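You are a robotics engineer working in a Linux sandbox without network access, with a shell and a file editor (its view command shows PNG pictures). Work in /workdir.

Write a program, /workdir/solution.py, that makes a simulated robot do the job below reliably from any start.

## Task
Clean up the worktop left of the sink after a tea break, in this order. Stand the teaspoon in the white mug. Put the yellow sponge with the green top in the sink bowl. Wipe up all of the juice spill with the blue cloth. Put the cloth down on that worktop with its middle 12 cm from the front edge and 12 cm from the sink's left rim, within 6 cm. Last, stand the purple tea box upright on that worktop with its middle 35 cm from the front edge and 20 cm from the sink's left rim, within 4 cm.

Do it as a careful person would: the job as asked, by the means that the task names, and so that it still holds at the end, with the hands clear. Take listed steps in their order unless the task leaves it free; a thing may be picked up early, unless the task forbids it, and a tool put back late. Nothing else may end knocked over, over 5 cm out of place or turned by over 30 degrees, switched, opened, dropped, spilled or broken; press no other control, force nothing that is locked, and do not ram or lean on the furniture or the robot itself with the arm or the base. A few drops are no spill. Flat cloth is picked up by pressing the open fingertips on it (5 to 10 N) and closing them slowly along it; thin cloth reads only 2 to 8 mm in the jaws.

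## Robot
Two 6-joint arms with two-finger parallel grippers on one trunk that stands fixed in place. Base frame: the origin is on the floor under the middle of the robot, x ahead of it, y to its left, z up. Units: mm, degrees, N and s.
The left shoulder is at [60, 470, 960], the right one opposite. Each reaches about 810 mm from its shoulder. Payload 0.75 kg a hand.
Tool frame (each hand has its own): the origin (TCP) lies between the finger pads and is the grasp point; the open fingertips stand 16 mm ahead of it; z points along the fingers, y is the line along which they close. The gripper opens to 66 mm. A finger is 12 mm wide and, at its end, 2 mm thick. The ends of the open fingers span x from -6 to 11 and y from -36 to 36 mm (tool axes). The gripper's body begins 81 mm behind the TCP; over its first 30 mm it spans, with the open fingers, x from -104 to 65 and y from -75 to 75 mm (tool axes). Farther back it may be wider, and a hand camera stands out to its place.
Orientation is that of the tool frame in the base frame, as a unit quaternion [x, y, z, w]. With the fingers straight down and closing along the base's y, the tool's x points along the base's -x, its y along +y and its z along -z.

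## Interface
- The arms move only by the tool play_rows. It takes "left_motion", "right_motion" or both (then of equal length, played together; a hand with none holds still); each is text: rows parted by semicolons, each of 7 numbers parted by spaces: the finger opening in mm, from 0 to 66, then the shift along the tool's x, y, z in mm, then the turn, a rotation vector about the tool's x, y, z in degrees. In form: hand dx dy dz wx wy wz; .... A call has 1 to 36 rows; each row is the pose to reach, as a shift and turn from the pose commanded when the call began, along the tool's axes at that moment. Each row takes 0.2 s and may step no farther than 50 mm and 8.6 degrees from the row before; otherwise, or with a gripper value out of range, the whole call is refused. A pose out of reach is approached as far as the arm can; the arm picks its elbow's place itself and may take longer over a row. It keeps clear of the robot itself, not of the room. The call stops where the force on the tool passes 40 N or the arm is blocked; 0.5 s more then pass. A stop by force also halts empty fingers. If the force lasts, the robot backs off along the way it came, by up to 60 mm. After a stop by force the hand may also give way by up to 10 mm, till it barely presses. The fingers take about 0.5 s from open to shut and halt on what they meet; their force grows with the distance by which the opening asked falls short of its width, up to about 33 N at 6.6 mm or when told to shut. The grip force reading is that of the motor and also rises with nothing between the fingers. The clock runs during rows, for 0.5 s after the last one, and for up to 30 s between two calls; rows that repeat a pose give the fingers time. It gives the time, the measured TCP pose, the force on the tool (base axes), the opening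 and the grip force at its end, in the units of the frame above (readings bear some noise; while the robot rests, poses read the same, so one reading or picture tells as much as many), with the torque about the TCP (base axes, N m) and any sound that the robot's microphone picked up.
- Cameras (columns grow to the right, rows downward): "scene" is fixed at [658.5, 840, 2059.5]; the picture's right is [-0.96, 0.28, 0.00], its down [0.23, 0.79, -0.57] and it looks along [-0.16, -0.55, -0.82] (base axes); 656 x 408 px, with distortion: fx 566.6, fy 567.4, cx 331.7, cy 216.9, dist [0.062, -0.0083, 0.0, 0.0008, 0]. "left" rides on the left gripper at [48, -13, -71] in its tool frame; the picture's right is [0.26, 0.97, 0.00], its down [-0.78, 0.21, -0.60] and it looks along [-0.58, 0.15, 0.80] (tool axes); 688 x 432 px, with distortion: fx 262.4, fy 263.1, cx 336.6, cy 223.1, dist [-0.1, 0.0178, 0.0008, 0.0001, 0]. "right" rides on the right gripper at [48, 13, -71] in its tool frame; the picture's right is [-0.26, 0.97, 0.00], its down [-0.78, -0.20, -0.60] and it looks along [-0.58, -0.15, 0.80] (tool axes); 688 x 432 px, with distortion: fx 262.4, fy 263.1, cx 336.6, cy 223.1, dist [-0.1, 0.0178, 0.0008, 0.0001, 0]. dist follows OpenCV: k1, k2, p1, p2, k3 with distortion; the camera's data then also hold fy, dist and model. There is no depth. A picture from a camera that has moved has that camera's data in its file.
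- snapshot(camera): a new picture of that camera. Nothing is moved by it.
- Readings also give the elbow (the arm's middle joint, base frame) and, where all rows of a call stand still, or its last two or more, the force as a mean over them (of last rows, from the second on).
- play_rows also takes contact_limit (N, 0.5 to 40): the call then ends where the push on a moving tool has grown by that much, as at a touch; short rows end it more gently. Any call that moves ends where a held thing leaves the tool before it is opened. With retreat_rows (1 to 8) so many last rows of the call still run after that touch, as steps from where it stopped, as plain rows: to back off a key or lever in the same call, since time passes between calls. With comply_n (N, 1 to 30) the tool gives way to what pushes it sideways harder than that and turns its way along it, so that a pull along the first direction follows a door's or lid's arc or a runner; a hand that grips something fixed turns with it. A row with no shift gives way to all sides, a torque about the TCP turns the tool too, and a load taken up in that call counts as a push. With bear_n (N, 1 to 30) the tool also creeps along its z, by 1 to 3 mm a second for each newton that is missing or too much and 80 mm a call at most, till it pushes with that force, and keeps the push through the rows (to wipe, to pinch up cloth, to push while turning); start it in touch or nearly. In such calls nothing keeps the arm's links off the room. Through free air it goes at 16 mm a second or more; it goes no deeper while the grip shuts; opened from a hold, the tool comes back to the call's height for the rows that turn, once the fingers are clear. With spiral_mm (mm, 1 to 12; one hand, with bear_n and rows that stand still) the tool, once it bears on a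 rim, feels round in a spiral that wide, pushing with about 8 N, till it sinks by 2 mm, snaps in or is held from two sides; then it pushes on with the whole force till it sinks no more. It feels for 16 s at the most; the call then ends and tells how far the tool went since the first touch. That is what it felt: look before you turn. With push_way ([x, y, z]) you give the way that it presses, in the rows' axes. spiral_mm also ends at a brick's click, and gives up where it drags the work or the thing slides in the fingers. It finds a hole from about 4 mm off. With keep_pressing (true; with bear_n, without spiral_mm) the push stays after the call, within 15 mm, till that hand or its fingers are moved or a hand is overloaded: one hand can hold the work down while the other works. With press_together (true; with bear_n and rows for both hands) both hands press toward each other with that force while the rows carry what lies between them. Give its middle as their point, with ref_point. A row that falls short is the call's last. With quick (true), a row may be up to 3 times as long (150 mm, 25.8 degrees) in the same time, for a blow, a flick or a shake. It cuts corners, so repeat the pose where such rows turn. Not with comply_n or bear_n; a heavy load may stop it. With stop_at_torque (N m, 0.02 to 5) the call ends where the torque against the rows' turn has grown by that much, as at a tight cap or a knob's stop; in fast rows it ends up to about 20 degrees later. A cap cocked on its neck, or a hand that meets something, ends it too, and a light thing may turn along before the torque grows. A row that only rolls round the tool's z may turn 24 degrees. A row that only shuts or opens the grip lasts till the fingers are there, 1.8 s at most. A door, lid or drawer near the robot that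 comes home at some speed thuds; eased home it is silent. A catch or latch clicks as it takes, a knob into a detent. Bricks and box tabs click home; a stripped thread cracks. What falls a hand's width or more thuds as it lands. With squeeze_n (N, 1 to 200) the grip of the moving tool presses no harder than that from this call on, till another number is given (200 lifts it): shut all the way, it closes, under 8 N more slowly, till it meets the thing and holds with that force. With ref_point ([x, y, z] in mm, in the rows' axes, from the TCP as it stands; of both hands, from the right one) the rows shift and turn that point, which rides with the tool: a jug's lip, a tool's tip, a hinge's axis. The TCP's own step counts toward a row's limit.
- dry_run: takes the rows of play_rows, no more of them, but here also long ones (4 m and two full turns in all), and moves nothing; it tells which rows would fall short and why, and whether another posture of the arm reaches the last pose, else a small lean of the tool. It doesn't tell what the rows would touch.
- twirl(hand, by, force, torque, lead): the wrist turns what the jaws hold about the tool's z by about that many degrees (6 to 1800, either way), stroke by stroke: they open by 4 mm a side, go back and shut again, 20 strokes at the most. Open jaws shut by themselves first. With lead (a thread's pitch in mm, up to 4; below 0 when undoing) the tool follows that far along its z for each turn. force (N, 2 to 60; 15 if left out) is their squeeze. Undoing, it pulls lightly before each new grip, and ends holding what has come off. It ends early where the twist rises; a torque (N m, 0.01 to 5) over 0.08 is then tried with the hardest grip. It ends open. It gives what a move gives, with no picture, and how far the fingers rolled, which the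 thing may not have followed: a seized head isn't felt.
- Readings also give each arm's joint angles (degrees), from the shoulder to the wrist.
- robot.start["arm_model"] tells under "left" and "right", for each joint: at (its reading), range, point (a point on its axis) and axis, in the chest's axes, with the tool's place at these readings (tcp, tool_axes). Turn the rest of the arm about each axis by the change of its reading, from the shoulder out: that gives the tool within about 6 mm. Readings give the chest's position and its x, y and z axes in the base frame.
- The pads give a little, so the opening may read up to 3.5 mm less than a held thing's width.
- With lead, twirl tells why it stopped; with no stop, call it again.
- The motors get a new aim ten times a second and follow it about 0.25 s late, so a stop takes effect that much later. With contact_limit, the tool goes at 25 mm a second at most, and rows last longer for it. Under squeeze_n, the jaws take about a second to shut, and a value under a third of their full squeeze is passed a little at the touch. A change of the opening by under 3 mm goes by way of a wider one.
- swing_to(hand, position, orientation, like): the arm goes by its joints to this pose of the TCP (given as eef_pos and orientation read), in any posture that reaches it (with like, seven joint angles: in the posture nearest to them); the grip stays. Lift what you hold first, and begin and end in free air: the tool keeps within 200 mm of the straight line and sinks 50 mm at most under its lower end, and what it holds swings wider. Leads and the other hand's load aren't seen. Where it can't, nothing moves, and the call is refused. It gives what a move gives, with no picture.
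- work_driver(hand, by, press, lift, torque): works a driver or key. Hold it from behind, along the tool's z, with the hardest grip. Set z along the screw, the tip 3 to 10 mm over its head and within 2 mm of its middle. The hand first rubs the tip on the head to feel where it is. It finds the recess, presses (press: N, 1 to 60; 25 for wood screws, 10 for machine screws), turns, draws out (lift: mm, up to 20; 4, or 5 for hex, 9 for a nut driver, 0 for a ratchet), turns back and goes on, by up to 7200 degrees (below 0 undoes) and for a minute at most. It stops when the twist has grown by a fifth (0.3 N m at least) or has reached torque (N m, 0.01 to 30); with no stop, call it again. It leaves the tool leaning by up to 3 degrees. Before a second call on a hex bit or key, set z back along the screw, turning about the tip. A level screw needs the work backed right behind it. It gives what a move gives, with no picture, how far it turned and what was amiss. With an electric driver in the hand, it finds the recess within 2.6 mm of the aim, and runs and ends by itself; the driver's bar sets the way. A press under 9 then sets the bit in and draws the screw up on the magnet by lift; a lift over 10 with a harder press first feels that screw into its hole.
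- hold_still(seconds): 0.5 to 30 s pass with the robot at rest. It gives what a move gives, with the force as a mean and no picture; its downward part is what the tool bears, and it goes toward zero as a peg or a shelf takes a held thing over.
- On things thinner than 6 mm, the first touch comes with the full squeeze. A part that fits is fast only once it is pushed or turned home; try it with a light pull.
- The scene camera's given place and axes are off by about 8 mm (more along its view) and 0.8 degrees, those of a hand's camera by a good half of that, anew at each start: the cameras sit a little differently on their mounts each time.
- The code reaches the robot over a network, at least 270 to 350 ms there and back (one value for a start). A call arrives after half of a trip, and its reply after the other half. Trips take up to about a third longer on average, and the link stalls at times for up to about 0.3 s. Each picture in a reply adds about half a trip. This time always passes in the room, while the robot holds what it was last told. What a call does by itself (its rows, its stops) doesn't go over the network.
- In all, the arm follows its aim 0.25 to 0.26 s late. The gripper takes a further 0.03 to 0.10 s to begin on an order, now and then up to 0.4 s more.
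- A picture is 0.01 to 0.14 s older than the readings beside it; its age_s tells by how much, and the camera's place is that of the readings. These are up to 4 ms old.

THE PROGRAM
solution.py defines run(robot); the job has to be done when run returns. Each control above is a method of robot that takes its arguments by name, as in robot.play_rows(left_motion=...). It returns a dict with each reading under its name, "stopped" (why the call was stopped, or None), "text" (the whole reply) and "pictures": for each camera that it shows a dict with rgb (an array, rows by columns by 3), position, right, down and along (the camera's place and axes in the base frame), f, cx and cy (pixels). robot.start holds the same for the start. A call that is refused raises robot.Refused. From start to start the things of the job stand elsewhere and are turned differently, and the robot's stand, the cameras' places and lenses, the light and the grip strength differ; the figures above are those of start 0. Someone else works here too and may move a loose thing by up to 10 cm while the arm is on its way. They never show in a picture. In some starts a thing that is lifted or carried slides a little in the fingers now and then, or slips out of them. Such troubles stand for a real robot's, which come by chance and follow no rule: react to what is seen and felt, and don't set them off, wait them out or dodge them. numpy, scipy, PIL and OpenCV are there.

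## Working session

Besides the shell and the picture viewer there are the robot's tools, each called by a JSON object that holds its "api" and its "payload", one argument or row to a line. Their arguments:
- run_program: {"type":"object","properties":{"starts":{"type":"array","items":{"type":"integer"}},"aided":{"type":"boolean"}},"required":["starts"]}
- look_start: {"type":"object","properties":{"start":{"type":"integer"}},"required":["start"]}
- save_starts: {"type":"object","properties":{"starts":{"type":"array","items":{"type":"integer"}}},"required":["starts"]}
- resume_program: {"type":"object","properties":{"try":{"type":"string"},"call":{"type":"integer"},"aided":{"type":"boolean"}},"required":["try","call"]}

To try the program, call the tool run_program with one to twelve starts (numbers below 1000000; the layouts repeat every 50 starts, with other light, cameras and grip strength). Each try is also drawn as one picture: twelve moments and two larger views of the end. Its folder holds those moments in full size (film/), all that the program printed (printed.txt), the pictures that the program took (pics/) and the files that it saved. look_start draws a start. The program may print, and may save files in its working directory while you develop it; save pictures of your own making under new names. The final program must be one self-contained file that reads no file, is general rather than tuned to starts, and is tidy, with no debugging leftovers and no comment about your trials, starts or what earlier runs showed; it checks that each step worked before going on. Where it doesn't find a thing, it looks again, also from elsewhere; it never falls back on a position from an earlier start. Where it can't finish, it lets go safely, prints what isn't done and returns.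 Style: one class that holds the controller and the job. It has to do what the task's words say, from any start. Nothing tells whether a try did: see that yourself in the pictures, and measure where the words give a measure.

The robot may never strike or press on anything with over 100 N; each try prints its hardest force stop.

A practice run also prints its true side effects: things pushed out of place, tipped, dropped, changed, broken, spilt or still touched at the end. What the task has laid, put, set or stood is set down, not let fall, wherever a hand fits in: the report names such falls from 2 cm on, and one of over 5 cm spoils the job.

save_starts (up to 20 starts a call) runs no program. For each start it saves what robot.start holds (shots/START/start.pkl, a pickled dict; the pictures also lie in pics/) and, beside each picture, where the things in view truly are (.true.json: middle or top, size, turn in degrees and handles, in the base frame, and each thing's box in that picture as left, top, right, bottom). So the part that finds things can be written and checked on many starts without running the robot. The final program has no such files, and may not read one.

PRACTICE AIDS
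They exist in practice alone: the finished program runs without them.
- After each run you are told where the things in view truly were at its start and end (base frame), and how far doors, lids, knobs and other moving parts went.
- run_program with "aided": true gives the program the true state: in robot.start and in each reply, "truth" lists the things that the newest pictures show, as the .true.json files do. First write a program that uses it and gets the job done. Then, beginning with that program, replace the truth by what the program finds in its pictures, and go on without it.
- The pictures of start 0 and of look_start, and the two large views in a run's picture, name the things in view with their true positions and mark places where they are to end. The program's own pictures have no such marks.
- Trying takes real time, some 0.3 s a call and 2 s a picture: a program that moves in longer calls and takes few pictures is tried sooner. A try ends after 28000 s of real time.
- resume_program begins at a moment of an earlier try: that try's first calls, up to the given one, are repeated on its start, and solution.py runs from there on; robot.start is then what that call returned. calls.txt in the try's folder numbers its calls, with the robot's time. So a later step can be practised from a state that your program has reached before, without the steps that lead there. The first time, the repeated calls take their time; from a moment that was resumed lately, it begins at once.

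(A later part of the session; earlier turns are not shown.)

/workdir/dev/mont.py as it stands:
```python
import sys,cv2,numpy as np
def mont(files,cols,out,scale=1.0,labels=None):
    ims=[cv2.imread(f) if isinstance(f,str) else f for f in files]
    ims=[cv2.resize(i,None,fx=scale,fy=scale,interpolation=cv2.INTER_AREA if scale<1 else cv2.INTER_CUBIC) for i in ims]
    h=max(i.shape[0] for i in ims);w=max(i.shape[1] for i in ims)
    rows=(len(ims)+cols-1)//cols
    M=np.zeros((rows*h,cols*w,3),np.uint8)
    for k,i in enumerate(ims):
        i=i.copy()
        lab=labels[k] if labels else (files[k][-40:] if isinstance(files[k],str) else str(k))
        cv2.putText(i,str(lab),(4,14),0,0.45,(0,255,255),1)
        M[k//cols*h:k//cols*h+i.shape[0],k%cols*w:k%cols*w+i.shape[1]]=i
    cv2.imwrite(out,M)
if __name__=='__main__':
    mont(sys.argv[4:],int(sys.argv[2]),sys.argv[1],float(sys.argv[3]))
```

```bash
cd /workdir && sed -n 930,1380p solution.py
```

```text
                    cost = base + 0.25 * side ** 2 + 0.03 * skew ** 2 + 0.6 * (86 - along)
                    tip = pose[:3] - along * axis + 0.1 * (abs(side) + abs(lean)) * UP
                    options.append((cost, turn, tip - turn @ FINGERTIP))
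        elif part == "spoon's neck":
            for flip, skew, lean, along in product((0, 180), range(-50, 51, 10), (10, 25, 38, 47), (40, 65, 80, 90)):
                turn, tip = self.attitude(pose[3] + flip + skew, lean), pose[:3] - along * axis
                cost = 18 + 0.003 * skew ** 2 + 0.05 * lean + 0.3 * abs(along - 80)
                options.append((cost, turn, tip - turn @ LEANING_TIP))
        elif part == "sponge":
            for flip, lean, along in product((0, 180), range(-40, 41, 5), (0, -12, 12)):
                turn = self.attitude(pose[3] + flip, lean)
                cost = 0.003 * lean ** 2 + 0.2 * abs(along)
                options.append((cost, turn, pose[:3] + along * axis + (5 + 0.05 * abs(lean)) * UP - turn @ FINGERTIP))
        else:
            for flip, lean in product((0, 180), range(20, 60, 4)):
                turn = self.attitude(pose[3] + flip, lean)
                options.append((0.04 * (lean - 48) ** 2, turn, pose[:3] + 67 * UP))
        return [(cost, turn, [place, place + (GRIPS[part].hover + 14) * UP]) for cost, turn, place in options]

    def plan_grasp(self, hand, part):
        grip = GRIPS[part]
        return self.choose(hand, self.grasps(hand, part), self.obstacles(hand, grip.thing), opening=grip.opening)

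    def approach(self, hand, part):
        """Comes nearer to a part look by look, till the fingers are just over it; gives the place to grip it."""
        name, opening, hover, _, _ = GRIPS[part]

        def planned():
            grasp = self.plan_grasp(hand, part)
            if grasp is None:
                raise RuntimeError(f"the {hand} hand cannot get at the {part}")
            return grasp[1:]

        doubted = False
        for _ in range(4):
            before = self.where(name)
            middle = np.concatenate(self.placed(self.shapes[name][-1][1], before)).mean(0)
            turn = planned()[0]
            if name == "tea box":
                turn = self.attitude(self.angle(turn[:, 1]) - 90, 5)
            found = self.locate(name, [self.behold(hand, middle, turn, 115)], before)
            if found is None:
                found = self.locate(name, self.look_round(hand, middle), before)
            if found is None:
                raise RuntimeError(f"the {name} has left its place")
            self.places[name], moved = found, np.linalg.norm(found[:2] - before[:2])
            if moved > 25:
                continue
            turn, (place, above) = planned()
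            self.opening[hand] = opening
            self.travel(hand, above, turn, 25, self.posture(hand, place, turn))
            self.settle(hand, place + hover * UP)
            view = self.glance(hand)
            proofs = [self.evidence(view, name)]
            closer = self.refine(name, found, [view], proofs)
            shift = self.placed([(place - found[:3]) @ self.turn(found[3] * UP)], closer)[0] - place
            agreement = self.support(name, closer, [view], proofs)[1]
            stays = np.linalg.norm(shift) < 12 and abs(shift @ turn[:, 1]) < 5
            if stays and agreement > (0.1 if name == "spoon" else 0.5):
                return place + 0.5 * (shift @ turn[:, 1]) * turn[:, 1] * [1, 1, 0]
            # The near view shows only a part of the thing, so two far views that agree overrule it.
            if doubted and moved < 10:
                return place
            self.rise(hand, 40)
            self.opening[hand], doubted = 66.0, True
        raise RuntimeError(f"the {name} does not stay in its place")

    def straddle_box(self, hand, place):
        """The open fingers are barely wider than the box, so they feel their way past its rim."""
        grip, across = GRIPS["tea box"], self.attitudes[hand][:, 1]
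        for aside in (0, -2.5, 2.5, -4.5, 4.5):
            above = place + (grip.hover - 3) * UP + aside * across
            if aside:
                self.rise(hand, above[2] + 14 - self.pose(hand)[0][2])
                self.settle(hand, above)
            else:
                self.move(hand, above, rest=1)
            self.press(hand, above, place[2])
            if self.pose(hand)[0][2] < place[2] + 7:
                self.grip(hand, 50.0, 4, squeeze_n=grip.squeeze)
                if self.width(hand) > grip.least:
                    return
                self.grip(hand, grip.opening)
        raise RuntimeError("the fingers do not get past the rim of the tea box")

    def pick(self, hand, part):
        """Grips a part and lifts it a little."""
        place, grip, name = self.approach(hand, part), GRIPS[part], GRIPS[part].thing
        if name == "spoon":
            # The spoon is flat, so the fingertips shut along the worktop.
            aim = self.lower(hand, place, grip.hover - 3, 3)
            if aim is not None:
                for opening in np.arange(grip.opening - 13, 10, -11):
                    self.grip(hand, opening)
                self.move(hand, aim - 3 * UP, rest=1, pressing=True)
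        elif name == "tea box":
            self.straddle_box(hand, place)
        else:
            self.move(hand, place, step=6, rest=1)
        self.grip(hand, 0.0, 6 if grip.squeeze < 8 else 2, squeeze_n=grip.squeeze)
        if name == "sponge":
            self.shapes[name] = SPONGE_ON_ITS_SIDE if self.width(hand) < 36 else THINGS[name]
        pose = self.where(name)
        if name == "spoon":
            skew = (self.angle(self.attitudes[hand][:, 1]) - pose[3]) % 180 - 90
            tip = place + self.attitudes[hand] @ FINGERTIP
            pose = np.r_[tip + self.turn(skew * UP) @ (pose[:3] - tip), pose[3] + skew]
        self.take(hand, name, np.concatenate(self.placed(self.shapes[name][0][1], pose)), pose)
        self.rise(hand, 32, step=10)

    def look_round(self, hand, place):
        """Views of a place and its surroundings from three sides, and from others at the next attempt."""
        bearing = self.bearing(hand, place)
        headings = bearing + np.array([-50, 0, 50]) + (0, -20, 20)[self.attempt % 3]
        return [self.behold(hand, place, self.attitude(heading, 25, bearing), 200) for heading in headings]

    def plan_release(self, hand, goal, slack, tilts=(0,), along=None):
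        """The turn and place of the tool that leave the load at a goal, and the way out for the open fingers."""
        load, bearing = self.load[hand], self.bearing(hand, goal)
        hover, facing = (GRIPS[load["name"]].hover + 14) * UP, self.angle(load["turn"][:, 1]) - 90
        shifts = [0 * UP] + [part / 3 * self.heading(way) for way in range(0, 360, 30) for part in (1, 2, 3)]
        least_depth, options = min(self.depth(goal) - 1, 60), []
        for spin, tilt in product(range(-165, 166, 15), tilts):
            turn = (self.turn(tilt * self.heading(bearing - 90)) @ self.turn((bearing + spin - facing) * UP)
                    @ load["turn"])
            cost = 0.02 * abs(spin) + 0.3 * abs(tilt)
            cost += 0 if along is None else 30 * np.sin(np.radians(bearing + spin - along)) ** 2
            # Fingertips that rise along the sponge catch on its top edge, so they leave past one of its ends.
            ways = {"sponge": [by * self.heading(bearing + spin) + 6 * UP for by in (-80, 80)],
                    "cloth": [10 * UP - 30 * turn[:, 2]]}.get(load["name"], [3 * UP])
            for shift, way in product(shifts, ways):
                foot = goal + slack * shift
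                place = foot - turn @ load["foot"]
                if min(self.depth(foot), self.depth(foot + way)) > least_depth:
                    options.append((cost + 8 * np.linalg.norm(shift), turn,
                                    [place, place + way, place + way + hover, place + hover]))
        choice = self.choose(hand, options, self.obstacles(hand), 25, opening=66)
        if choice is None:
            raise RuntimeError(f"there is no room to set the {load['name']} down")
        _, turn, (place, beyond, _, _) = choice
        return turn, place, beyond - place

    def set_down(self, hand, goal, **choices):
        """Carries the load to a place, lowers it till it bears and takes the hand away; gives where it is left."""
        load = self.load[hand]
        turn, place, way_out = self.plan_release(hand, goal, **choices)
        self.travel(hand, place + 32 * UP, turn, 22, self.posture(hand, place, turn))
        self.lower(hand, place, 21, 10)
        if load["name"] == "sponge":
            # The sponge slides in the fingers till their tips bear, and these must not scrape as they open.
            self.rise(hand, 3)
        self.let_go(hand)
        self.move(hand, self.pose(hand)[0] + way_out, step=10)
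        if load["name"] == "sponge":
            self.shed_sponge(hand, way_out * [1, 1, 0])
        else:
            self.rise(hand, 50, step=10)
        return np.r_[place + turn @ load["foot"], self.angle(turn[:, 1]) - 90]

    def shed_sponge(self, hand, way_out):
        """Makes sure that the sponge does not cling to a fingertip, while it cannot yet fall far from it."""
        low, turn = self.pose(hand)[0], self.attitudes[hand]

        def clings(side):
            self.move(hand, low + 42 * UP + 12 * side * turn[:, 1], step=12, rest=1)
            view = self.look(hand)
            tip = self.project(view, FINGERTIP + [0, 33 * side, 0], self.true_mount(hand, self.offset[hand]))
            pixels = np.argwhere(np.isin(self.colours(view), [GREEN, YELLOW]))[:, ::-1]
            return (np.linalg.norm(pixels - tip, axis=1) < 18).sum() > 15

        for height in (16, 0, 20, 24, 0, 18, 22, 0, 26, 28):
            self.move(hand, low + 44 * UP, step=10)
            if not (clings(1) or clings(-1)):
                return
            self.move(hand, low + height * UP, step=12)
            if height:
                self.grip(hand, 34.0, 2)
                self.grip(hand, 66.0, 2)
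            else:
                low, way_out = low - way_out, -way_out
                self.move(hand, low, step=10)
        raise RuntimeError("the sponge clings to the fingers")

    def put_back(self, hand):
        """Sets the load down where it came from; the spoon, where its handle is in easy reach."""
        if not self.holds(hand):
            return
        load = self.load[hand]
        if load["name"] == "spoon":
            room = (self.placed([HAND_ON_SPOON], load["home"])[0] - load["place"]) @ load["turn"]
            load.update(points=np.r_[load["points"], room], foot=room[0])
            easy = self.model["left"]["point"][0] + 450 * self.heading(self.bearing("left", load["home"]))
            self.set_down(hand, np.r_[easy[:2], self.top], slack=105 if hand == "left" else 210)
        else:
            tilts = (0,) if load["name"] == "tea box" else (0, 10, -15, 20)
            self.set_down(hand, load["home"][:3], slack=40, tilts=tilts)

    def put_below(self, hand):
        if self.holds(hand):
            self.press(hand, self.pose(hand)[0], self.top - SINK_DEPTH)

    def withdraw(self, hand):
        """Lets go and rises. Shut fingers open fully only up there, or they may wedge in the tea box's open top."""
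        self.let_go(hand, 66.0 if self.width(hand) > 4 else 14.0)
        self.rise(hand, min(self.top + 170 - self.pose(hand)[0][2], 60))
        self.rise(hand, self.top + 170 - self.pose(hand)[0][2])
        self.let_go(hand)

    def recover(self):
        """Puts back what the hands still hold, or else lowers it where it is, and raises them."""
        self.state = self.robot.hold_still(seconds=2)
        for hand, remedy in product(HANDS, (self.put_back, self.put_below, self.withdraw)):
            self.succeeds(f"clear the {hand} hand", remedy, hand)

    def succeeds(self, words, action, *arguments):
        """Whether an action runs to its end; if not, says why."""
        try:
            action(*arguments)
        except (RuntimeError, ValueError, cv2.error, self.robot.Refused) as error:
            print(f"{words}: {error}")
            return False
        return True

    # ----------------------------------------------------------------------- job

    def plan_insertion(self, hand, bowl):
        """How to hold a spoon whose bowl lies at this place of the tool frame, so that it stands on the mug's floor."""
        mug = self.where("mug")
        way = (bowl - [3, 0, 12]) * [1, 0, 1]
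        end = bowl * [1, 0, 1] + 23 * way / np.linalg.norm(way)
        options = []
        for spin, slope, inward in product(range(-75, 76, 15), (66, 72, 78, 84), (8, 14)):
            heading, lean = self.bearing(hand, mug) + spin, slope - np.degrees(np.arctan2(way[2], abs(way[0])))
            turn = self.attitude(heading + (0 if way[0] > 0 else 180), lean, heading)
            place = mug[:3] - inward * self.heading(heading) + 8 * UP - turn @ end
            if lean < 96:
                options.append((0.03 * abs(spin + 20) + 0.1 * abs(slope - 72), turn,
                                [place + height * UP for height in (0, 60, 120)]))
        choice = self.choose(hand, options, self.obstacles(hand, "spoon"), loaded=False, opening=GRIPS["spoon"].opening)
        return choice if choice and choice[0] < 45 else None

    def insert_spoon(self, hand):
        # The bowl lies higher where the fingers have rolled the spoon onto its edge.
        bowl = self.load[hand]["foot"] + (7 if self.width(hand) > 4 else 14) * self.load[hand]["turn"][2]
        for _ in range(3):
            mug, choice = self.where("mug"), self.plan_insertion(hand, bowl)
            if choice is None or hand == "right":
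                raise RuntimeError("the spoon has to be gripped anew to go into the mug")
            _, turn, (place, _, _) = choice
            self.travel(hand, place + 120 * UP, turn, 30, self.posture(hand, place, turn))
            self.settle(hand, place + 105 * UP)
            self.watch(mug[:3] + 60 * UP, self.spot(190, 0, 210))
            if self.where("mug") is mug:
                break
        self.move(hand, place + 21 * UP, step=12, rest=1)
        self.press(hand, place + 21 * UP, place[2] - 3, lag=3)
        self.let_go(hand, 30.0)
        self.move(hand, self.pose(hand)[0] - 45 * turn[:, 2] + 10 * UP, step=15)
        self.opening[hand] = 66.0
        self.rise(hand, 60, step=25)

    def spoon_stands(self, hand):
        """Whether the spoon's handle shows over the mug's rim."""
        rim = self.where("mug")[:3] + 110 * UP
        bearing, views = self.bearing(hand, rim), self.look_round(hand, rim)
        views.append(self.behold(hand, rim + 70 * self.heading(bearing), self.attitude(bearing + 130, 45, bearing), 90))
        return self.shows_handle(views)

    def shows_handle(self, views):
        mug, proofs = self.where("mug"), []
        mug = self.places["mug"] = self.refine("mug", mug, views, [self.evidence(view, "mug") for view in views])
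        for view in views:
            # From its edge the handle is a mere line, and nothing broad belongs to it.
            line = cv2.dilate(self.evidence(view, "handle")[0], np.ones((5, 5)))
            broad = ndimage.distance_transform_edt(np.isin(self.colours(view), [GREY, BROWN, STREAK])) > 9
            proofs.append([np.where(ndimage.distance_transform_edt(~broad) > 15, line, 0)])
        poses = [np.r_[mug[:3], heading] for heading in range(0, 360, 2)]
        pose = self.refine("handle", max(poses, key=lambda p: self.fit("handle", p, views, proofs)), views, proofs)
        shown, agreement = self.support("handle", pose, views, proofs)
        return shown > 0.4 and agreement > 0.5 and np.linalg.norm(pose[:3] - mug[:3]) < 15

    def stand_spoon(self):
        self.park("right")
        if "spoon" in self.places or not self.spoon_stands("left"):
            ways = [("left", "spoon"), ("left", "spoon's neck"), ("right", "spoon's neck")]
            hand, part = min(ways, key=lambda way: (self.plan_grasp(*way) or [np.inf])[0] + 15 * ("right" in way))
            self.park(OTHER[hand])
            self.pick(hand, part)
            self.insert_spoon(hand)
            self.park("right")
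            if not self.spoon_stands("left"):
                raise RuntimeError("the spoon is not to be seen in the mug")
        self.places.pop("spoon", None)
        self.wanted.remove("spoon")

    def sponge_lies_at(self, goal):
        """Whether the sponge shows about this place on the floor of the sink bowl."""
        bearing = self.bearing("right", goal)
        view = self.behold("right", goal, self.attitude(bearing + (0, -30, 30)[self.attempt % 3], 20, bearing), 230)
        shown = self.share([view], [GREEN, YELLOW], goal[2] + 20 - self.top) > 0.5
        area = (shown & (np.linalg.norm(GRID[..., :2] - goal[:2], axis=2) < 150)).sum() * CELL ** 2
        return 1500 < area < 14000

    def sink_sponge(self):
        goal = self.spot(self.sink + 155, -160, -SINK_DEPTH)
        if "sponge" in self.places or not self.sponge_lies_at(goal):
            if self.plan_grasp("right", "sponge") is None:
                self.park("right")
                self.pick("left", "sponge")
                between = self.spot(80, 0) * [1, 0, 1] + [0, 50, 0]
                self.places["sponge"] = self.set_down("left", between, slack=50, along=self.bearing("right", between))
            self.park("left")
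            self.pick("right", "sponge")
            self.set_down("right", goal, tilts=(0, 6, 12, 18), slack=30)
            if not self.sponge_lies_at(goal):
                raise RuntimeError("the sponge is not to be seen in the sink")
        self.wanted.remove("sponge")

    def pinch_cloth(self, hand):
        """Presses the open fingertips on the cloth's middle, closes them along it and lifts it."""
        for _ in range(3):
            if self.cloth is None:
                raise RuntimeError("the cloth is not to be seen")
            middle = self.cloth.mean(0)
            bearing = self.bearing(hand, middle)
            view = self.behold(hand, middle + 30 * self.heading(bearing), self.attitude(bearing, 40), 170)
            self.cloth = self.find_cloth([view])
            if self.cloth is None:
                self.cloth = self.find_cloth([view] + self.look_round(hand, middle))
            if self.cloth is not None and np.linalg.norm(self.cloth.mean(0) - middle) < 20:
                break
        else:
            raise RuntimeError("the cloth does not stay in its place")
        options = []
        for inward, spin, lean in product(range(0, 71, 10), (-5, -20, 10, -40, 30), (45, 30, 15, 0)):
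            turn = self.attitude(bearing + spin, lean)
            place = middle - inward * self.heading(bearing) + 8 * UP - turn @ LEANING_TIP
            options.append((0.15 * inward + 0.1 * abs(spin) + 0.2 * (45 - lean), turn, [place, place + 30 * UP]))
        choice = self.choose(hand, options, self.obstacles(hand, "cloth"), 20, opening=66)
        if choice is None:
            raise RuntimeError(f"the {hand} hand cannot get at the cloth")
        _, turn, (place, above) = choice
        self.travel(hand, above, turn, 25, self.posture(hand, place, turn))
        self.move(hand, place + 10 * UP, step=8, rest=1)
        self.press(hand, place + 10 * UP, place[2] - 20, lag=13)
        for opening in (55.0, 44.0, 33.0, 22.0, 11.0, 0.0):
            self.grip(hand, opening, squeeze_n=200)
        self.take(hand, "cloth", 0.85 * self.cloth[::9] + 0.15 * middle, middle)
        self.cloth, self.load[hand]["home"] = None, self.spot(*CLOTH_GOAL)
        self.rise(hand, 55)

    def plan_strokes(self, hand, spill):
        """The turn of the hand and the corners of a path to and fro over these places."""
        middle, options = spill.mean(0), []
        for spin, lean, margin, inward in product(range(-60, 61, 15), (47, 41), (35, 20, 5), (0, 10, 20, 30)):
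            heading = self.bearing(hand, middle) + spin
            turn, axes = self.attitude(heading, lean), self.turn(heading * UP)
            (near, right, _), (far, left, _) = np.percentile((spill - middle) @ axes, (0, 100), axis=0)
            lanes = (near + far) / 2 + np.repeat([0, -0.3, 0.3, 0], 2) * max(far - near, 60)
            ends = np.tile([right - margin, left + margin, left + margin, right - margin], 2)
            tips = np.c_[np.minimum(lanes, lanes.max() - inward), ends, np.full(8, 15)]
            cost = 0.05 * abs(spin) + 0.3 * (47 - lean) + 0.3 * (35 - margin) + 0.3 * inward
            options.append((cost, turn, middle + tips @ axes.T - turn @ LEANING_TIP))
        choice = self.choose(hand, options, self.obstacles(hand))
        if choice is None:
            raise RuntimeError("the cloth cannot get at the spill")
        return choice[1:]

    def wipe(self, hand, spill, lag):
        """Rubs the cloth over these places, and takes it out of the way."""
        turn, places = self.plan_strokes(hand, spill)
        self.travel(hand, self.lifted(hand, places[0], turn, places[0][2] + 40), turn, step=25)
        self.move(hand, places[0] + 12 * UP, step=10, rest=1)
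        aim = self.press(hand, places[0] + 12 * UP, places[0][2] - 25, lag)
        if aim is None:
            raise RuntimeError("the cloth does not meet the worktop")
        for place in places[1:]:
            self.move(hand, place + aim - places[0], step=12, pressing=True)
        self.rise(hand, 50)
        self.travel(hand, self.pose(hand)[0] - 170 * self.heading(self.bearing(hand, aim)) + 110 * UP, turn, 25)

    def wipe_spill(self):
        if self.spill is None:
            raise RuntimeError("the spill is not to be seen")
        for rounds in range(6):
            if self.spill.sum() < 2:
                return
            self.park("right")
            if "left" not in self.load:
                self.pinch_cloth("left")
            spill = GRID[self.spill] + self.top * UP
            self.wipe("left", spill, min(11 + 3 * rounds, 16))
            views = [self.watch(spill.mean(0), self.spot(*stand)) for stand in ((120, -70, 220), (250, -80, 190))]
            # A pale patch is a smear of juice; one that outlasts three rounds is a shadow.
            self.find_juice(views, (JUICE, BROWN, GREY) if rounds < 3 else (JUICE, BROWN))
        if self.spill.sum() >= 2:
            raise RuntimeError("some juice is left")

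    def cloth_lies_at(self, goal):
        return self.cloth is not None and np.linalg.norm(self.cloth.mean(0) - goal) < 45

    def lay_cloth(self):
        hand, goal = "left", self.spot(*CLOTH_GOAL)
        self.park("right")
        if self.cloth_lies_at(goal):
            return
        if hand not in self.load:
            self.pinch_cloth(hand)
        self.set_down(hand, goal, tilts=(0, -15, -30), slack=30)
        self.cloth = self.find_cloth(self.look_round(hand, goal))
        if not self.cloth_lies_at(goal):
            raise RuntimeError("the cloth does not lie at its place")

    def stand_box(self):
        hand, goal = "left", self.spot(*BOX_GOAL)
        self.pick(hand, "tea box")
        self.set_down(hand, goal, slack=16)
        view = self.behold(hand, goal + 77 * UP, self.attitude(self.bearing(hand, goal), 40))
        pose = self.locate("tea box", [view], np.r_[goal, 0])
        if pose is None or np.linalg.norm(pose[:3] - goal) > 28:
            raise RuntimeError("the tea box does not stand at its place")
        self.places["tea box"] = pose

    def achieves(self, words, step):
        """Tries a step till it has worked; after a mishap, clears the hands and looks round anew."""
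        for attempt in range(ATTEMPTS):
            self.attempt = attempt
            known = self.views and not attempt or self.succeeds("look round", self.take_stock)
            if known and self.succeeds(words, step):
                return True
            self.recover()
        return False

    def run(self):
        steps = [("stand the teaspoon in the mug", self.stand_spoon), ("put the sponge in the sink", self.sink_sponge),
                 ("wipe up the juice", self.wipe_spill), ("put the cloth down", self.lay_cloth),
                 ("stand the tea box at its place", self.stand_box)]
        while steps and self.achieves(*steps[0]):
            steps.pop(0)
        for hand in HANDS:
            self.succeeds(f"clear the {hand} hand", self.park, hand)
        print("Not done: " + "; ".join(words for words, _ in steps) if steps else "The job is done.")


def run(robot):
    TeaBreakCleaner(robot).run()
```

```bash
cd /workdir; cat dev/meas.py
```

```text
# meas.py start:sinkx,sinky,clothx,clothy,boxx,boxy ...
import sys,numpy as np
for a in sys.argv[1:]:
    s,r=a.split(':'); sx,sy,cx,cy,bx,by=map(float,r.split(',')); fx,ry=sx-335.5,sy+217
    print(s,'cloth %.0f box %.0f'%(np.hypot(cx-fx-120,cy-ry-120),np.hypot(bx-fx-350,by-ry-200)))
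```

{"api": "run_program", "payload": {
  "starts": [410,411,412,413,414,415,416,417,418,419,420,421]
}}

```text
start 410: the program ran to its end; ended at 413 s after 223 calls; force stops 0; side effects: none; picture: runs/038_start410/film.png
truly, at the start (base frame, mm): teaspoon middle [539.0, 257.0, 857.0], turned -17.0 degrees; sponge middle [338.0, 34.0, 866.0]; sink bowl top [626.0, -267.0, 712.0], turned -90.0 degrees; blue cloth middle [344.0, -153.0, 856.0], its own corners [[295.0, -40.0, 851.0], [297.0, -58.0, 860.0], [311.0, -43.0, 857.0], [309.0, -48.0, 855.0]], 27% lying open; left worktop top [638.0, 580.0, 850.0], turned -90.0 degrees; tea box middle [337.0, 220.0, 889.0], turned -90.0 degrees; sink plug middle [577.0, 880.0, 873.0], turned -90.0 degrees
truly, at the end (base frame, mm): teaspoon middle [451.0, 379.0, 919.0], turned 121.0 degrees; sponge middle [559.0, -223.0, 725.0]; sink bowl top [626.0, -267.0, 712.0], turned -90.0 degrees; blue cloth middle [419.0, 54.0, 861.0], its own corners [[325.0, -19.0, 851.0], [333.0, -4.0, 859.0], [317.0, 7.0, 853.0], [324.0, 2.0, 854.0]], 24% lying open; left worktop top [638.0, 580.0, 850.0], turned -90.0 degrees; tea box middle [634.0, 147.0, 889.0], turned -30.0 degrees; mug middle [432.0, 409.0, 897.0], turned 124.0 degrees
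truly, parts that move: tap spout turns from 0 (shut) to 100 (open) degrees: 0 at the start, 0 to 0 on the way, 0 at the end; tap lever turns from 0 (shut) to 24 (open) degrees: -0 at the start, -0 to -0 on the way, -0 at the end; left sink cupboard door turns from 0 (shut) to 105 (open) degrees: 0 at the start, 0 to 0 on the way, 0 at the end
The job is done.

start 411: the program ran to its end; ended at 400 s after 223 calls; force stops 0; side effects: none; picture: runs/038_start411/film.png
truly, at the start (base frame, mm): teaspoon middle [435.0, 103.0, 857.0], turned -130.0 degrees; mug white top [541.0, 300.0, 857.0], turned -4.0 degrees; sponge middle [423.0, -39.0, 866.0]; sink bowl top [626.0, -317.0, 712.0], turned -90.0 degrees; blue cloth middle [344.0, -203.0, 856.0], its own corners [[295.0, -90.0, 851.0], [297.0, -108.0, 860.0], [311.0, -93.0, 857.0], [309.0, -98.0, 855.0]], 27% lying open; left worktop top [638.0, 530.0, 850.0], turned -90.0 degrees; tea box middle [325.0, 170.0, 889.0], turned -90.0 degrees; mug middle [559.0, 299.0, 897.0], turned -4.0 degrees
truly, at the end (base frame, mm): teaspoon middle [560.0, 293.0, 920.0], turned 161.0 degrees; mug white top [541.0, 300.0, 857.0], turned -4.0 degrees; sponge middle [558.0, -257.0, 725.0]; sink bowl top [626.0, -317.0, 712.0], turned -90.0 degrees; blue cloth middle [416.0, 5.0, 866.0], its own corners [[316.0, -60.0, 856.0], [327.0, -42.0, 890.0], [316.0, -40.0, 879.0], [322.0, -47.0, 878.0]], 21% lying open; tea box middle [633.0, 96.0, 889.0], turned -35.0 degrees; mug middle [559.0, 299.0, 897.0], turned -4.0 degrees
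truly, parts that move: tap lever turns from 0 (shut) to 24 (open) degrees: -0 at the start, -0 to -0 on the way, -0 at the end; left sink cupboard door turns from 0 (shut) to 105 (open) degrees: 0 at the start, 0 to 0 on the way, 0 at the end; tap spout turns from 0 (shut) to 100 (open) degrees: 0 at the start, 0 to 0 on the way, 0 at the end
The job is done.

start 412: the program ran to its end; ended at 443 s after 246 calls; force stops 0; side effects: none; picture: runs/038_start412/film.png
truly, at the start (base frame, mm): teaspoon middle [514.0, 14.0, 857.0], turned -90.0 degrees; sponge middle [388.0, 64.0, 866.0]; sink bowl top [625.0, -317.0, 712.0], turned -90.0 degrees; blue cloth middle [344.0, -203.0, 856.0], its own corners [[295.0, -90.0, 851.0], [297.0, -108.0, 860.0], [311.0, -93.0, 857.0], [309.0, -98.0, 855.0]], 27% lying open; left worktop top [638.0, 530.0, 850.0], turned -90.0 degrees; tea box middle [383.0, 176.0, 889.0], turned 174.0 degrees; mug middle [611.0, 254.0, 897.0], turned -61.0 degrees
truly, at the end (base frame, mm): teaspoon middle [621.0, 257.0, 921.0], turned 141.0 degrees; sponge middle [550.0, -270.0, 725.0]; sink bowl top [625.0, -317.0, 712.0], turned -90.0 degrees; blue cloth middle [406.0, 10.0, 865.0], its own corners [[300.0, -22.0, 853.0], [305.0, -9.0, 886.0], [295.0, -3.0, 882.0], [303.0, -12.0, 880.0]], 21% lying open; left worktop top [638.0, 530.0, 850.0], turned -90.0 degrees; tea box middle [634.0, 98.0, 889.0], turned 177.0 degrees
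truly, parts that move: tap lever turns from 0 (shut) to 24 (open) degrees: -0 at the start, -0 to -0 on the way, -0 at the end; tap spout turns from 0 (shut) to 100 (open) degrees: 0 at the start, 0 to 0 on the way, 0 at the end
The job is done.

start 413: the program ran to its end; ended at 423 s after 227 calls; force stops 0; side effects: none; picture: runs/038_start413/film.png
truly, at the start (base frame, mm): teaspoon middle [472.0, 171.0, 857.0], turned -111.0 degrees; mug white top [527.0, 366.0, 857.0], turned -66.0 degrees; sponge middle [420.0, -20.0, 866.0]; sink bowl top [625.0, -317.0, 712.0], turned -90.0 degrees; blue cloth middle [344.0, -203.0, 856.0], its own corners [[295.0, -90.0, 851.0], [297.0, -108.0, 860.0], [311.0, -93.0, 857.0], [309.0, -98.0, 855.0]], 27% lying open; left worktop top [638.0, 530.0, 850.0], turned -90.0 degrees; tea box middle [336.0, 181.0, 889.0], turned -106.0 degrees; mug middle [534.0, 349.0, 897.0], turned -66.0 degrees
truly, at the end (base frame, mm): teaspoon middle [549.0, 348.0, 925.0], turned 143.0 degrees; mug white top [527.0, 366.0, 857.0], turned -66.0 degrees; sponge middle [570.0, -254.0, 742.0]; sink bowl top [625.0, -317.0, 712.0], turned -90.0 degrees; blue cloth middle [411.0, 20.0, 867.0], its own corners [[326.0, -56.0, 857.0], [322.0, -27.0, 887.0], [308.0, -15.0, 884.0], [315.0, -21.0, 883.0]], 20% lying open; left worktop top [638.0, 530.0, 850.0], turned -90.0 degrees; tea box middle [634.0, 100.0, 889.0], turned 147.0 degrees; mug middle [534.0, 349.0, 897.0], turned -66.0 degrees
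truly, parts that move: tap lever turns from 0 (shut) to 24 (open) degrees: -0 at the start, -0 to -0 on the way, -0 at the end; left sink cupboard door turns from 0 (shut) to 105 (open) degrees: 0 at the start, 0 to 0 on the way, 0 at the end; tap spout turns from 0 (shut) to 100 (open) degrees: 0 at the start, 0 to 0 on the way, 0 at the end
The job is done.

start 414: the program ran to its end; ended at 393 s after 213 calls; force stops 0; side effects: none; picture: runs/038_start414/film.png
truly, at the start (base frame, mm): teaspoon middle [480.0, 276.0, 857.0], turned -147.0 degrees; sponge middle [384.0, 29.0, 866.0]; sink bowl top [626.0, -267.0, 712.0], turned -90.0 degrees; blue cloth middle [344.0, -153.0, 856.0], its own corners [[295.0, -40.0, 851.0], [297.0, -58.0, 860.0], [311.0, -43.0, 857.0], [309.0, -48.0, 855.0]], 27% lying open; left worktop top [638.0, 580.0, 850.0], turned -90.0 degrees; tea box middle [343.0, 233.0, 889.0], turned 108.0 degrees; mug middle [509.0, 453.0, 897.0], turned -29.0 degrees
truly, at the end (base frame, mm): teaspoon middle [514.0, 458.0, 921.0], turned 163.0 degrees; sponge middle [552.0, -215.0, 725.0]; sink bowl top [626.0, -267.0, 712.0], turned -90.0 degrees; blue cloth middle [428.0, 55.0, 859.0], its own corners [[348.0, -42.0, 851.0], [354.0, -17.0, 859.0], [339.0, -16.0, 856.0], [348.0, -21.0, 854.0]], 26% lying open; left worktop top [638.0, 580.0, 850.0], turned -90.0 degrees; tea box middle [633.0, 147.0, 889.0], turned 151.0 degrees; mug middle [509.0, 453.0, 897.0], turned -29.0 degrees
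truly, parts that move: tap spout turns from 0 (shut) to 100 (open) degrees: 0 at the start, 0 to 0 on the way, 0 at the end; tap lever turns from 0 (shut) to 24 (open) degrees: -0 at the start, -0 to -0 on the way, -0 at the end; left sink cupboard door turns from 0 (shut) to 105 (open) degrees: 0 at the start, 0 to 0 on the way, 0 at the end
The job is done.

start 415: the program ran to its end; ended at 400 s after 212 calls; force stops 0; side effects: none; picture: runs/038_start415/film.png
truly, at the start (base frame, mm): teaspoon middle [411.0, 175.0, 857.0], turned 97.0 degrees; mug white top [565.0, 340.0, 857.0], turned 21.0 degrees; sponge middle [350.0, 22.0, 866.0]; sink bowl top [625.0, -317.0, 712.0], turned -90.0 degrees; blue cloth middle [344.0, -203.0, 856.0], its own corners [[295.0, -90.0, 851.0], [297.0, -108.0, 860.0], [311.0, -93.0, 857.0], [309.0, -98.0, 855.0]], 27% lying open; left worktop top [638.0, 530.0, 850.0], turned -90.0 degrees; tea box middle [327.0, 170.0, 889.0], turned -90.0 degrees; mug middle [582.0, 346.0, 897.0], turned 21.0 degrees
truly, at the end (base frame, mm): teaspoon middle [582.0, 331.0, 919.0], turned 147.0 degrees; sponge middle [554.0, -258.0, 726.0]; sink bowl top [625.0, -317.0, 712.0], turned -90.0 degrees; blue cloth middle [409.0, 13.0, 865.0], its own corners [[439.0, 125.0, 863.0], [450.0, 105.0, 879.0], [472.0, 104.0, 878.0], [463.0, 104.0, 877.0]], 21% lying open; left worktop top [638.0, 530.0, 850.0], turned -90.0 degrees; tea box middle [635.0, 101.0, 889.0], turned -33.0 degrees; mug middle [582.0, 346.0, 897.0], turned 21.0 degrees
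truly, parts that move: tap lever turns from 0 (shut) to 24 (open) degrees: -0 at the start, -0 to -0 on the way, -0 at the end; left sink cupboard door turns from 0 (shut) to 105 (open) degrees: 0 at the start, 0 to 0 on the way, 0 at the end; tap spout turns from 0 (shut) to 100 (open) degrees: 0 at the start, 0 to 0 on the way, 0 at the end
The job is done.

start 416: the program ran to its end; ended at 482 s after 264 calls; force stops 0; side effects: none; picture: runs/038_start416/film.png
truly, at the start (base frame, mm): teaspoon middle [501.0, 220.0, 857.0], turned -73.0 degrees; mug white top [657.0, 258.0, 857.0], turned 157.0 degrees; sponge middle [390.0, 11.0, 866.0]; sink bowl top [625.0, -317.0, 712.0], turned -90.0 degrees; blue cloth middle [344.0, -203.0, 856.0], its own corners [[295.0, -90.0, 851.0], [297.0, -108.0, 860.0], [311.0, -93.0, 857.0], [309.0, -98.0, 855.0]], 27% lying open; tea box middle [341.0, 173.0, 889.0], turned -147.0 degrees; mug middle [641.0, 265.0, 897.0], turned 157.0 degrees
truly, at the end (base frame, mm): teaspoon middle [674.0, 252.0, 919.0], turned 157.0 degrees; mug white top [657.0, 258.0, 857.0], turned 157.0 degrees; sponge middle [558.0, -253.0, 742.0]; sink bowl top [625.0, -317.0, 712.0], turned -90.0 degrees; blue cloth middle [409.0, 12.0, 864.0], its own corners [[311.0, -31.0, 851.0], [317.0, -30.0, 886.0], [304.0, -26.0, 882.0], [316.0, -34.0, 879.0]], 21% lying open; tea box middle [636.0, 97.0, 889.0], turned -18.0 degrees
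truly, parts that move: tap lever turns from 0 (shut) to 24 (open) degrees: -0 at the start, -0 to -0 on the way, -0 at the end; left sink cupboard door turns from 0 (shut) to 105 (open) degrees: 0 at the start, 0 to 0 on the way, 0 at the end; tap spout turns from 0 (shut) to 100 (open) degrees: 0 at the start, 0 to 0 on the way, 0 at the end
stand the tea box at its place: the tea box has left its place
The job is done.

start 417: the program ran to its end; ended at 384 s after 210 calls; force stops 0; side effects: none; picture: runs/038_start417/film.png
truly, at the start (base frame, mm): teaspoon middle [468.0, 104.0, 857.0], turned -173.0 degrees; mug white top [451.0, 408.0, 857.0], turned 168.0 degrees; sponge middle [389.0, -10.0, 866.0]; sink bowl top [625.0, -317.0, 712.0], turned -90.0 degrees; blue cloth middle [344.0, -203.0, 856.0], its own corners [[295.0, -90.0, 851.0], [297.0, -108.0, 860.0], [311.0, -93.0, 857.0], [309.0, -98.0, 855.0]], 27% lying open; left worktop top [638.0, 530.0, 850.0], turned -90.0 degrees; tea box middle [329.0, 147.0, 889.0], turned -109.0 degrees; mug middle [434.0, 412.0, 897.0], turned 168.0 degrees
truly, at the end (base frame, mm): teaspoon middle [461.0, 391.0, 920.0], turned 109.0 degrees; mug white top [451.0, 408.0, 857.0], turned 168.0 degrees; sponge middle [564.0, -265.0, 741.0]; sink bowl top [625.0, -317.0, 712.0], turned -90.0 degrees; blue cloth middle [401.0, 24.0, 867.0], its own corners [[420.0, 133.0, 856.0], [440.0, 116.0, 893.0], [457.0, 118.0, 889.0], [443.0, 118.0, 888.0]], 20% lying open; left worktop top [638.0, 530.0, 850.0], turned -90.0 degrees; tea box middle [635.0, 99.0, 889.0], turned 146.0 degrees; mug middle [434.0, 412.0, 897.0], turned 168.0 degrees
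truly, parts that move: tap lever turns from 0 (shut) to 24 (open) degrees: -0 at the start, -0 to -0 on the way, -0 at the end; left sink cupboard door turns from 0 (shut) to 105 (open) degrees: 0 at the start, 0 to 0 on the way, 0 at the end; tap spout turns from 0 (shut) to 100 (open) degrees: 0 at the start, 0 to 0 on the way, 0 at the end
The job is done.

start 418: the program ran to its end; ended at 515 s after 293 calls; force stops 1, the hardest at 40 N; side effects: none; picture: runs/038_start418/film.png
truly, at the start (base frame, mm): teaspoon middle [574.0, 157.0, 857.0], turned -139.0 degrees; mug white top [590.0, 337.0, 857.0], turned -90.0 degrees; sponge middle [351.0, 20.0, 866.0]; sink bowl top [625.0, -317.0, 712.0], turned -90.0 degrees; blue cloth middle [344.0, -203.0, 856.0], its own corners [[295.0, -90.0, 851.0], [297.0, -108.0, 860.0], [311.0, -93.0, 857.0], [309.0, -98.0, 855.0]], 27% lying open; tea box middle [357.0, 180.0, 889.0], turned -67.0 degrees; sink plug middle [632.0, 830.0, 873.0], turned -90.0 degrees; dish brush middle [637.0, 1015.0, 870.0], turned -85.0 degrees
truly, at the end (base frame, mm): mug white top [590.0, 337.0, 857.0], turned -90.0 degrees; sponge middle [558.0, -259.0, 725.0]; sink bowl top [625.0, -317.0, 712.0], turned -90.0 degrees; blue cloth middle [408.0, 9.0, 865.0], its own corners [[320.0, -54.0, 854.0], [313.0, -24.0, 894.0], [304.0, -23.0, 889.0], [313.0, -29.0, 887.0]], 22% lying open; tea box middle [636.0, 98.0, 889.0], turned -33.0 degrees; mug middle [590.0, 319.0, 897.0], turned -90.0 degrees
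truly, parts that move: tap lever turns from 0 (shut) to 24 (open) degrees: -0 at the start, -0 to -0 on the way, -0 at the end; left sink cupboard door turns from 0 (shut) to 105 (open) degrees: 0 at the start, 0 to 0 on the way, 0 at the end; tap spout turns from 0 (shut) to 100 (open) degrees: 0 at the start, 0 to 0 on the way, 0 at the end
stand the teaspoon in the mug: the spoon has to be gripped anew to go into the mug
The job is done.

start 419: the program ran to its end; ended at 400 s after 217 calls; force stops 1, the hardest at 40 N; side effects: none; picture: runs/038_start419/film.png
truly, at the start (base frame, mm): teaspoon middle [478.0, 105.0, 857.0], turned -106.0 degrees; sponge middle [447.0, -21.0, 866.0]; sink bowl top [625.0, -317.0, 712.0], turned -90.0 degrees; blue cloth middle [344.0, -203.0, 856.0], its own corners [[295.0, -90.0, 851.0], [297.0, -108.0, 860.0], [311.0, -93.0, 857.0], [309.0, -98.0, 855.0]], 27% lying open; left worktop top [638.0, 530.0, 850.0], turned -90.0 degrees; tea box middle [350.0, 107.0, 889.0], turned -127.0 degrees; mug middle [399.0, 310.0, 897.0], turned 21.0 degrees
truly, at the end (base frame, mm): teaspoon middle [396.0, 297.0, 917.0], turned 153.0 degrees; sponge middle [552.0, -261.0, 726.0]; sink bowl top [625.0, -317.0, 712.0], turned -90.0 degrees; blue cloth middle [435.0, 4.0, 860.0], its own corners [[485.0, 111.0, 851.0], [481.0, 93.0, 854.0], [505.0, 92.0, 858.0], [500.0, 91.0, 855.0]], 25% lying open; tea box middle [635.0, 103.0, 889.0], turned -33.0 degrees; mug middle [399.0, 310.0, 897.0], turned 21.0 degrees
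truly, parts that move: tap lever turns from 0 (shut) to 24 (open) degrees: -0 at the start, -0 to -0 on the way, -0 at the end; left sink cupboard door turns from 0 (shut) to 105 (open) degrees: 0 at the start, 0 to 0 on the way, 0 at the end; tap spout turns from 0 (shut) to 100 (open) degrees: 0 at the start, 0 to 0 on the way, 0 at the end
The job is done.

start 420: the program ran to its end; ended at 526 s after 284 calls; force stops 0; side effects: none; picture: runs/038_start420/film.png
truly, at the start (base frame, mm): teaspoon middle [499.0, 161.0, 857.0], turned -96.0 degrees; mug white top [596.0, 335.0, 857.0], turned 157.0 degrees; sponge middle [323.0, 23.0, 866.0]; sink bowl top [626.0, -267.0, 712.0], turned -90.0 degrees; blue cloth middle [344.0, -153.0, 856.0], its own corners [[295.0, -40.0, 851.0], [297.0, -58.0, 860.0], [311.0, -43.0, 857.0], [309.0, -48.0, 855.0]], 27% lying open; tea box middle [418.0, 215.0, 889.0], turned 83.0 degrees; mug middle [580.0, 342.0, 897.0], turned 157.0 degrees
truly, at the end (base frame, mm): teaspoon middle [616.0, 335.0, 920.0], turned -177.0 degrees; mug white top [596.0, 335.0, 857.0], turned 157.0 degrees; sponge middle [556.0, -211.0, 725.0]; sink bowl top [626.0, -267.0, 712.0], turned -90.0 degrees; blue cloth middle [413.0, 70.0, 867.0], its own corners [[330.0, -7.0, 860.0], [330.0, 13.0, 883.0], [316.0, 18.0, 879.0], [323.0, 16.0, 878.0]], 21% lying open; tea box middle [635.0, 150.0, 889.0], turned -16.0 degrees; mug middle [580.0, 342.0, 897.0], turned 157.0 degrees
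truly, parts that move: tap spout turns from 0 (shut) to 100 (open) degrees: 0 at the start, 0 to 0 on the way, 0 at the end; tap lever turns from 0 (shut) to 24 (open) degrees: -0 at the start, -0 to -0 on the way, -0 at the end
stand the tea box at its place: the left arm was stopped: stopped in row 13 (left hand): the held thing left the tool; the commanded pose is now the measured one
The job is done.

start 421: the program ran to its end; ended at 699 s after 379 calls; force stops 0; side effects: none; picture: runs/038_start421/film.png
truly, at the start (base frame, mm): teaspoon middle [573.0, 154.0, 857.0], turned 6.0 degrees; sponge middle [350.0, -29.0, 866.0]; sink bowl top [625.0, -317.0, 712.0], turned -90.0 degrees; blue cloth middle [344.0, -203.0, 856.0], its own corners [[295.0, -90.0, 851.0], [297.0, -108.0, 860.0], [311.0, -93.0, 857.0], [309.0, -98.0, 855.0]], 27% lying open; left worktop top [638.0, 530.0, 850.0], turned -90.0 degrees; tea box middle [423.0, 123.0, 889.0], turned -75.0 degrees; sink plug middle [588.0, 830.0, 873.0], turned -90.0 degrees; dish brush middle [593.0, 1015.0, 870.0], turned -85.0 degrees
truly, at the end (base frame, mm): teaspoon middle [594.0, 379.0, 920.0], turned 166.0 degrees; sponge middle [557.0, -263.0, 741.0]; sink bowl top [625.0, -317.0, 712.0], turned -90.0 degrees; blue cloth middle [387.0, -16.0, 866.0], its own corners [[321.0, -95.0, 851.0], [328.0, -83.0, 870.0], [315.0, -87.0, 861.0], [337.0, -93.0, 867.0]], 21% lying open; left worktop top [638.0, 530.0, 850.0], turned -90.0 degrees; tea box middle [638.0, 96.0, 889.0], turned -33.0 degrees; mug middle [558.0, 374.0, 897.0], turned -159.0 degrees
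truly, parts that move: tap lever turns from 0 (shut) to 24 (open) degrees: -0 at the start, -0 to -0 on the way, -0 at the end; left sink cupboard door turns from 0 (shut) to 105 (open) degrees: 0 at the start, 0 to 0 on the way, 0 at the end; tap spout turns from 0 (shut) to 100 (open) degrees: 0 at the start, 0 to 0 on the way, 0 at the end
put the cloth down: the cloth does not lie at its place
put the cloth down: the cloth does not lie at its place
The job is done.
```

```bash
cd /workdir
python3 dev/meas.py 410:626,-267,419,54,634,147 411:626,-317,416,5,633,96 412:625,-317,406,10,634,98 413:625,-317,411,20,634,100 414:626,-267,428,55,633,147 415:625,-317,409,13,635,101 416:625,-317,409,12,636,97 417:625,-317,401,24,635,99 418:625,-317,408,9,636,98 419:625,-317,435,4,635,103 420:626,-267,413,70,635,150 421:625,-317,387,-16,638,96
O=a python3 dev/fin.py 038 410:442,394,-267 411:541,300,-317 412:602,270,-317 413:527,366,-317; O=b python3 dev/fin.py 038 414:493,462,-267 415:565,340,-317 416:657,258,-317 417:451,408,-317; O=c python3 dev/fin.py 038 418:590,337,-317 419:382,304,-317 420:596,335,-267 421:575,380,-317
```

```text
410 cloth 18 box 7
411 cloth 16 box 8
412 cloth 11 box 6
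413 cloth 2 box 6
414 cloth 23 box 8
415 cloth 7 box 5
416 cloth 8 box 5
417 cloth 9 box 5
418 cloth 11 box 4
419 cloth 30 box 5
420 cloth 2 box 6
421 cloth 42 box 4
```

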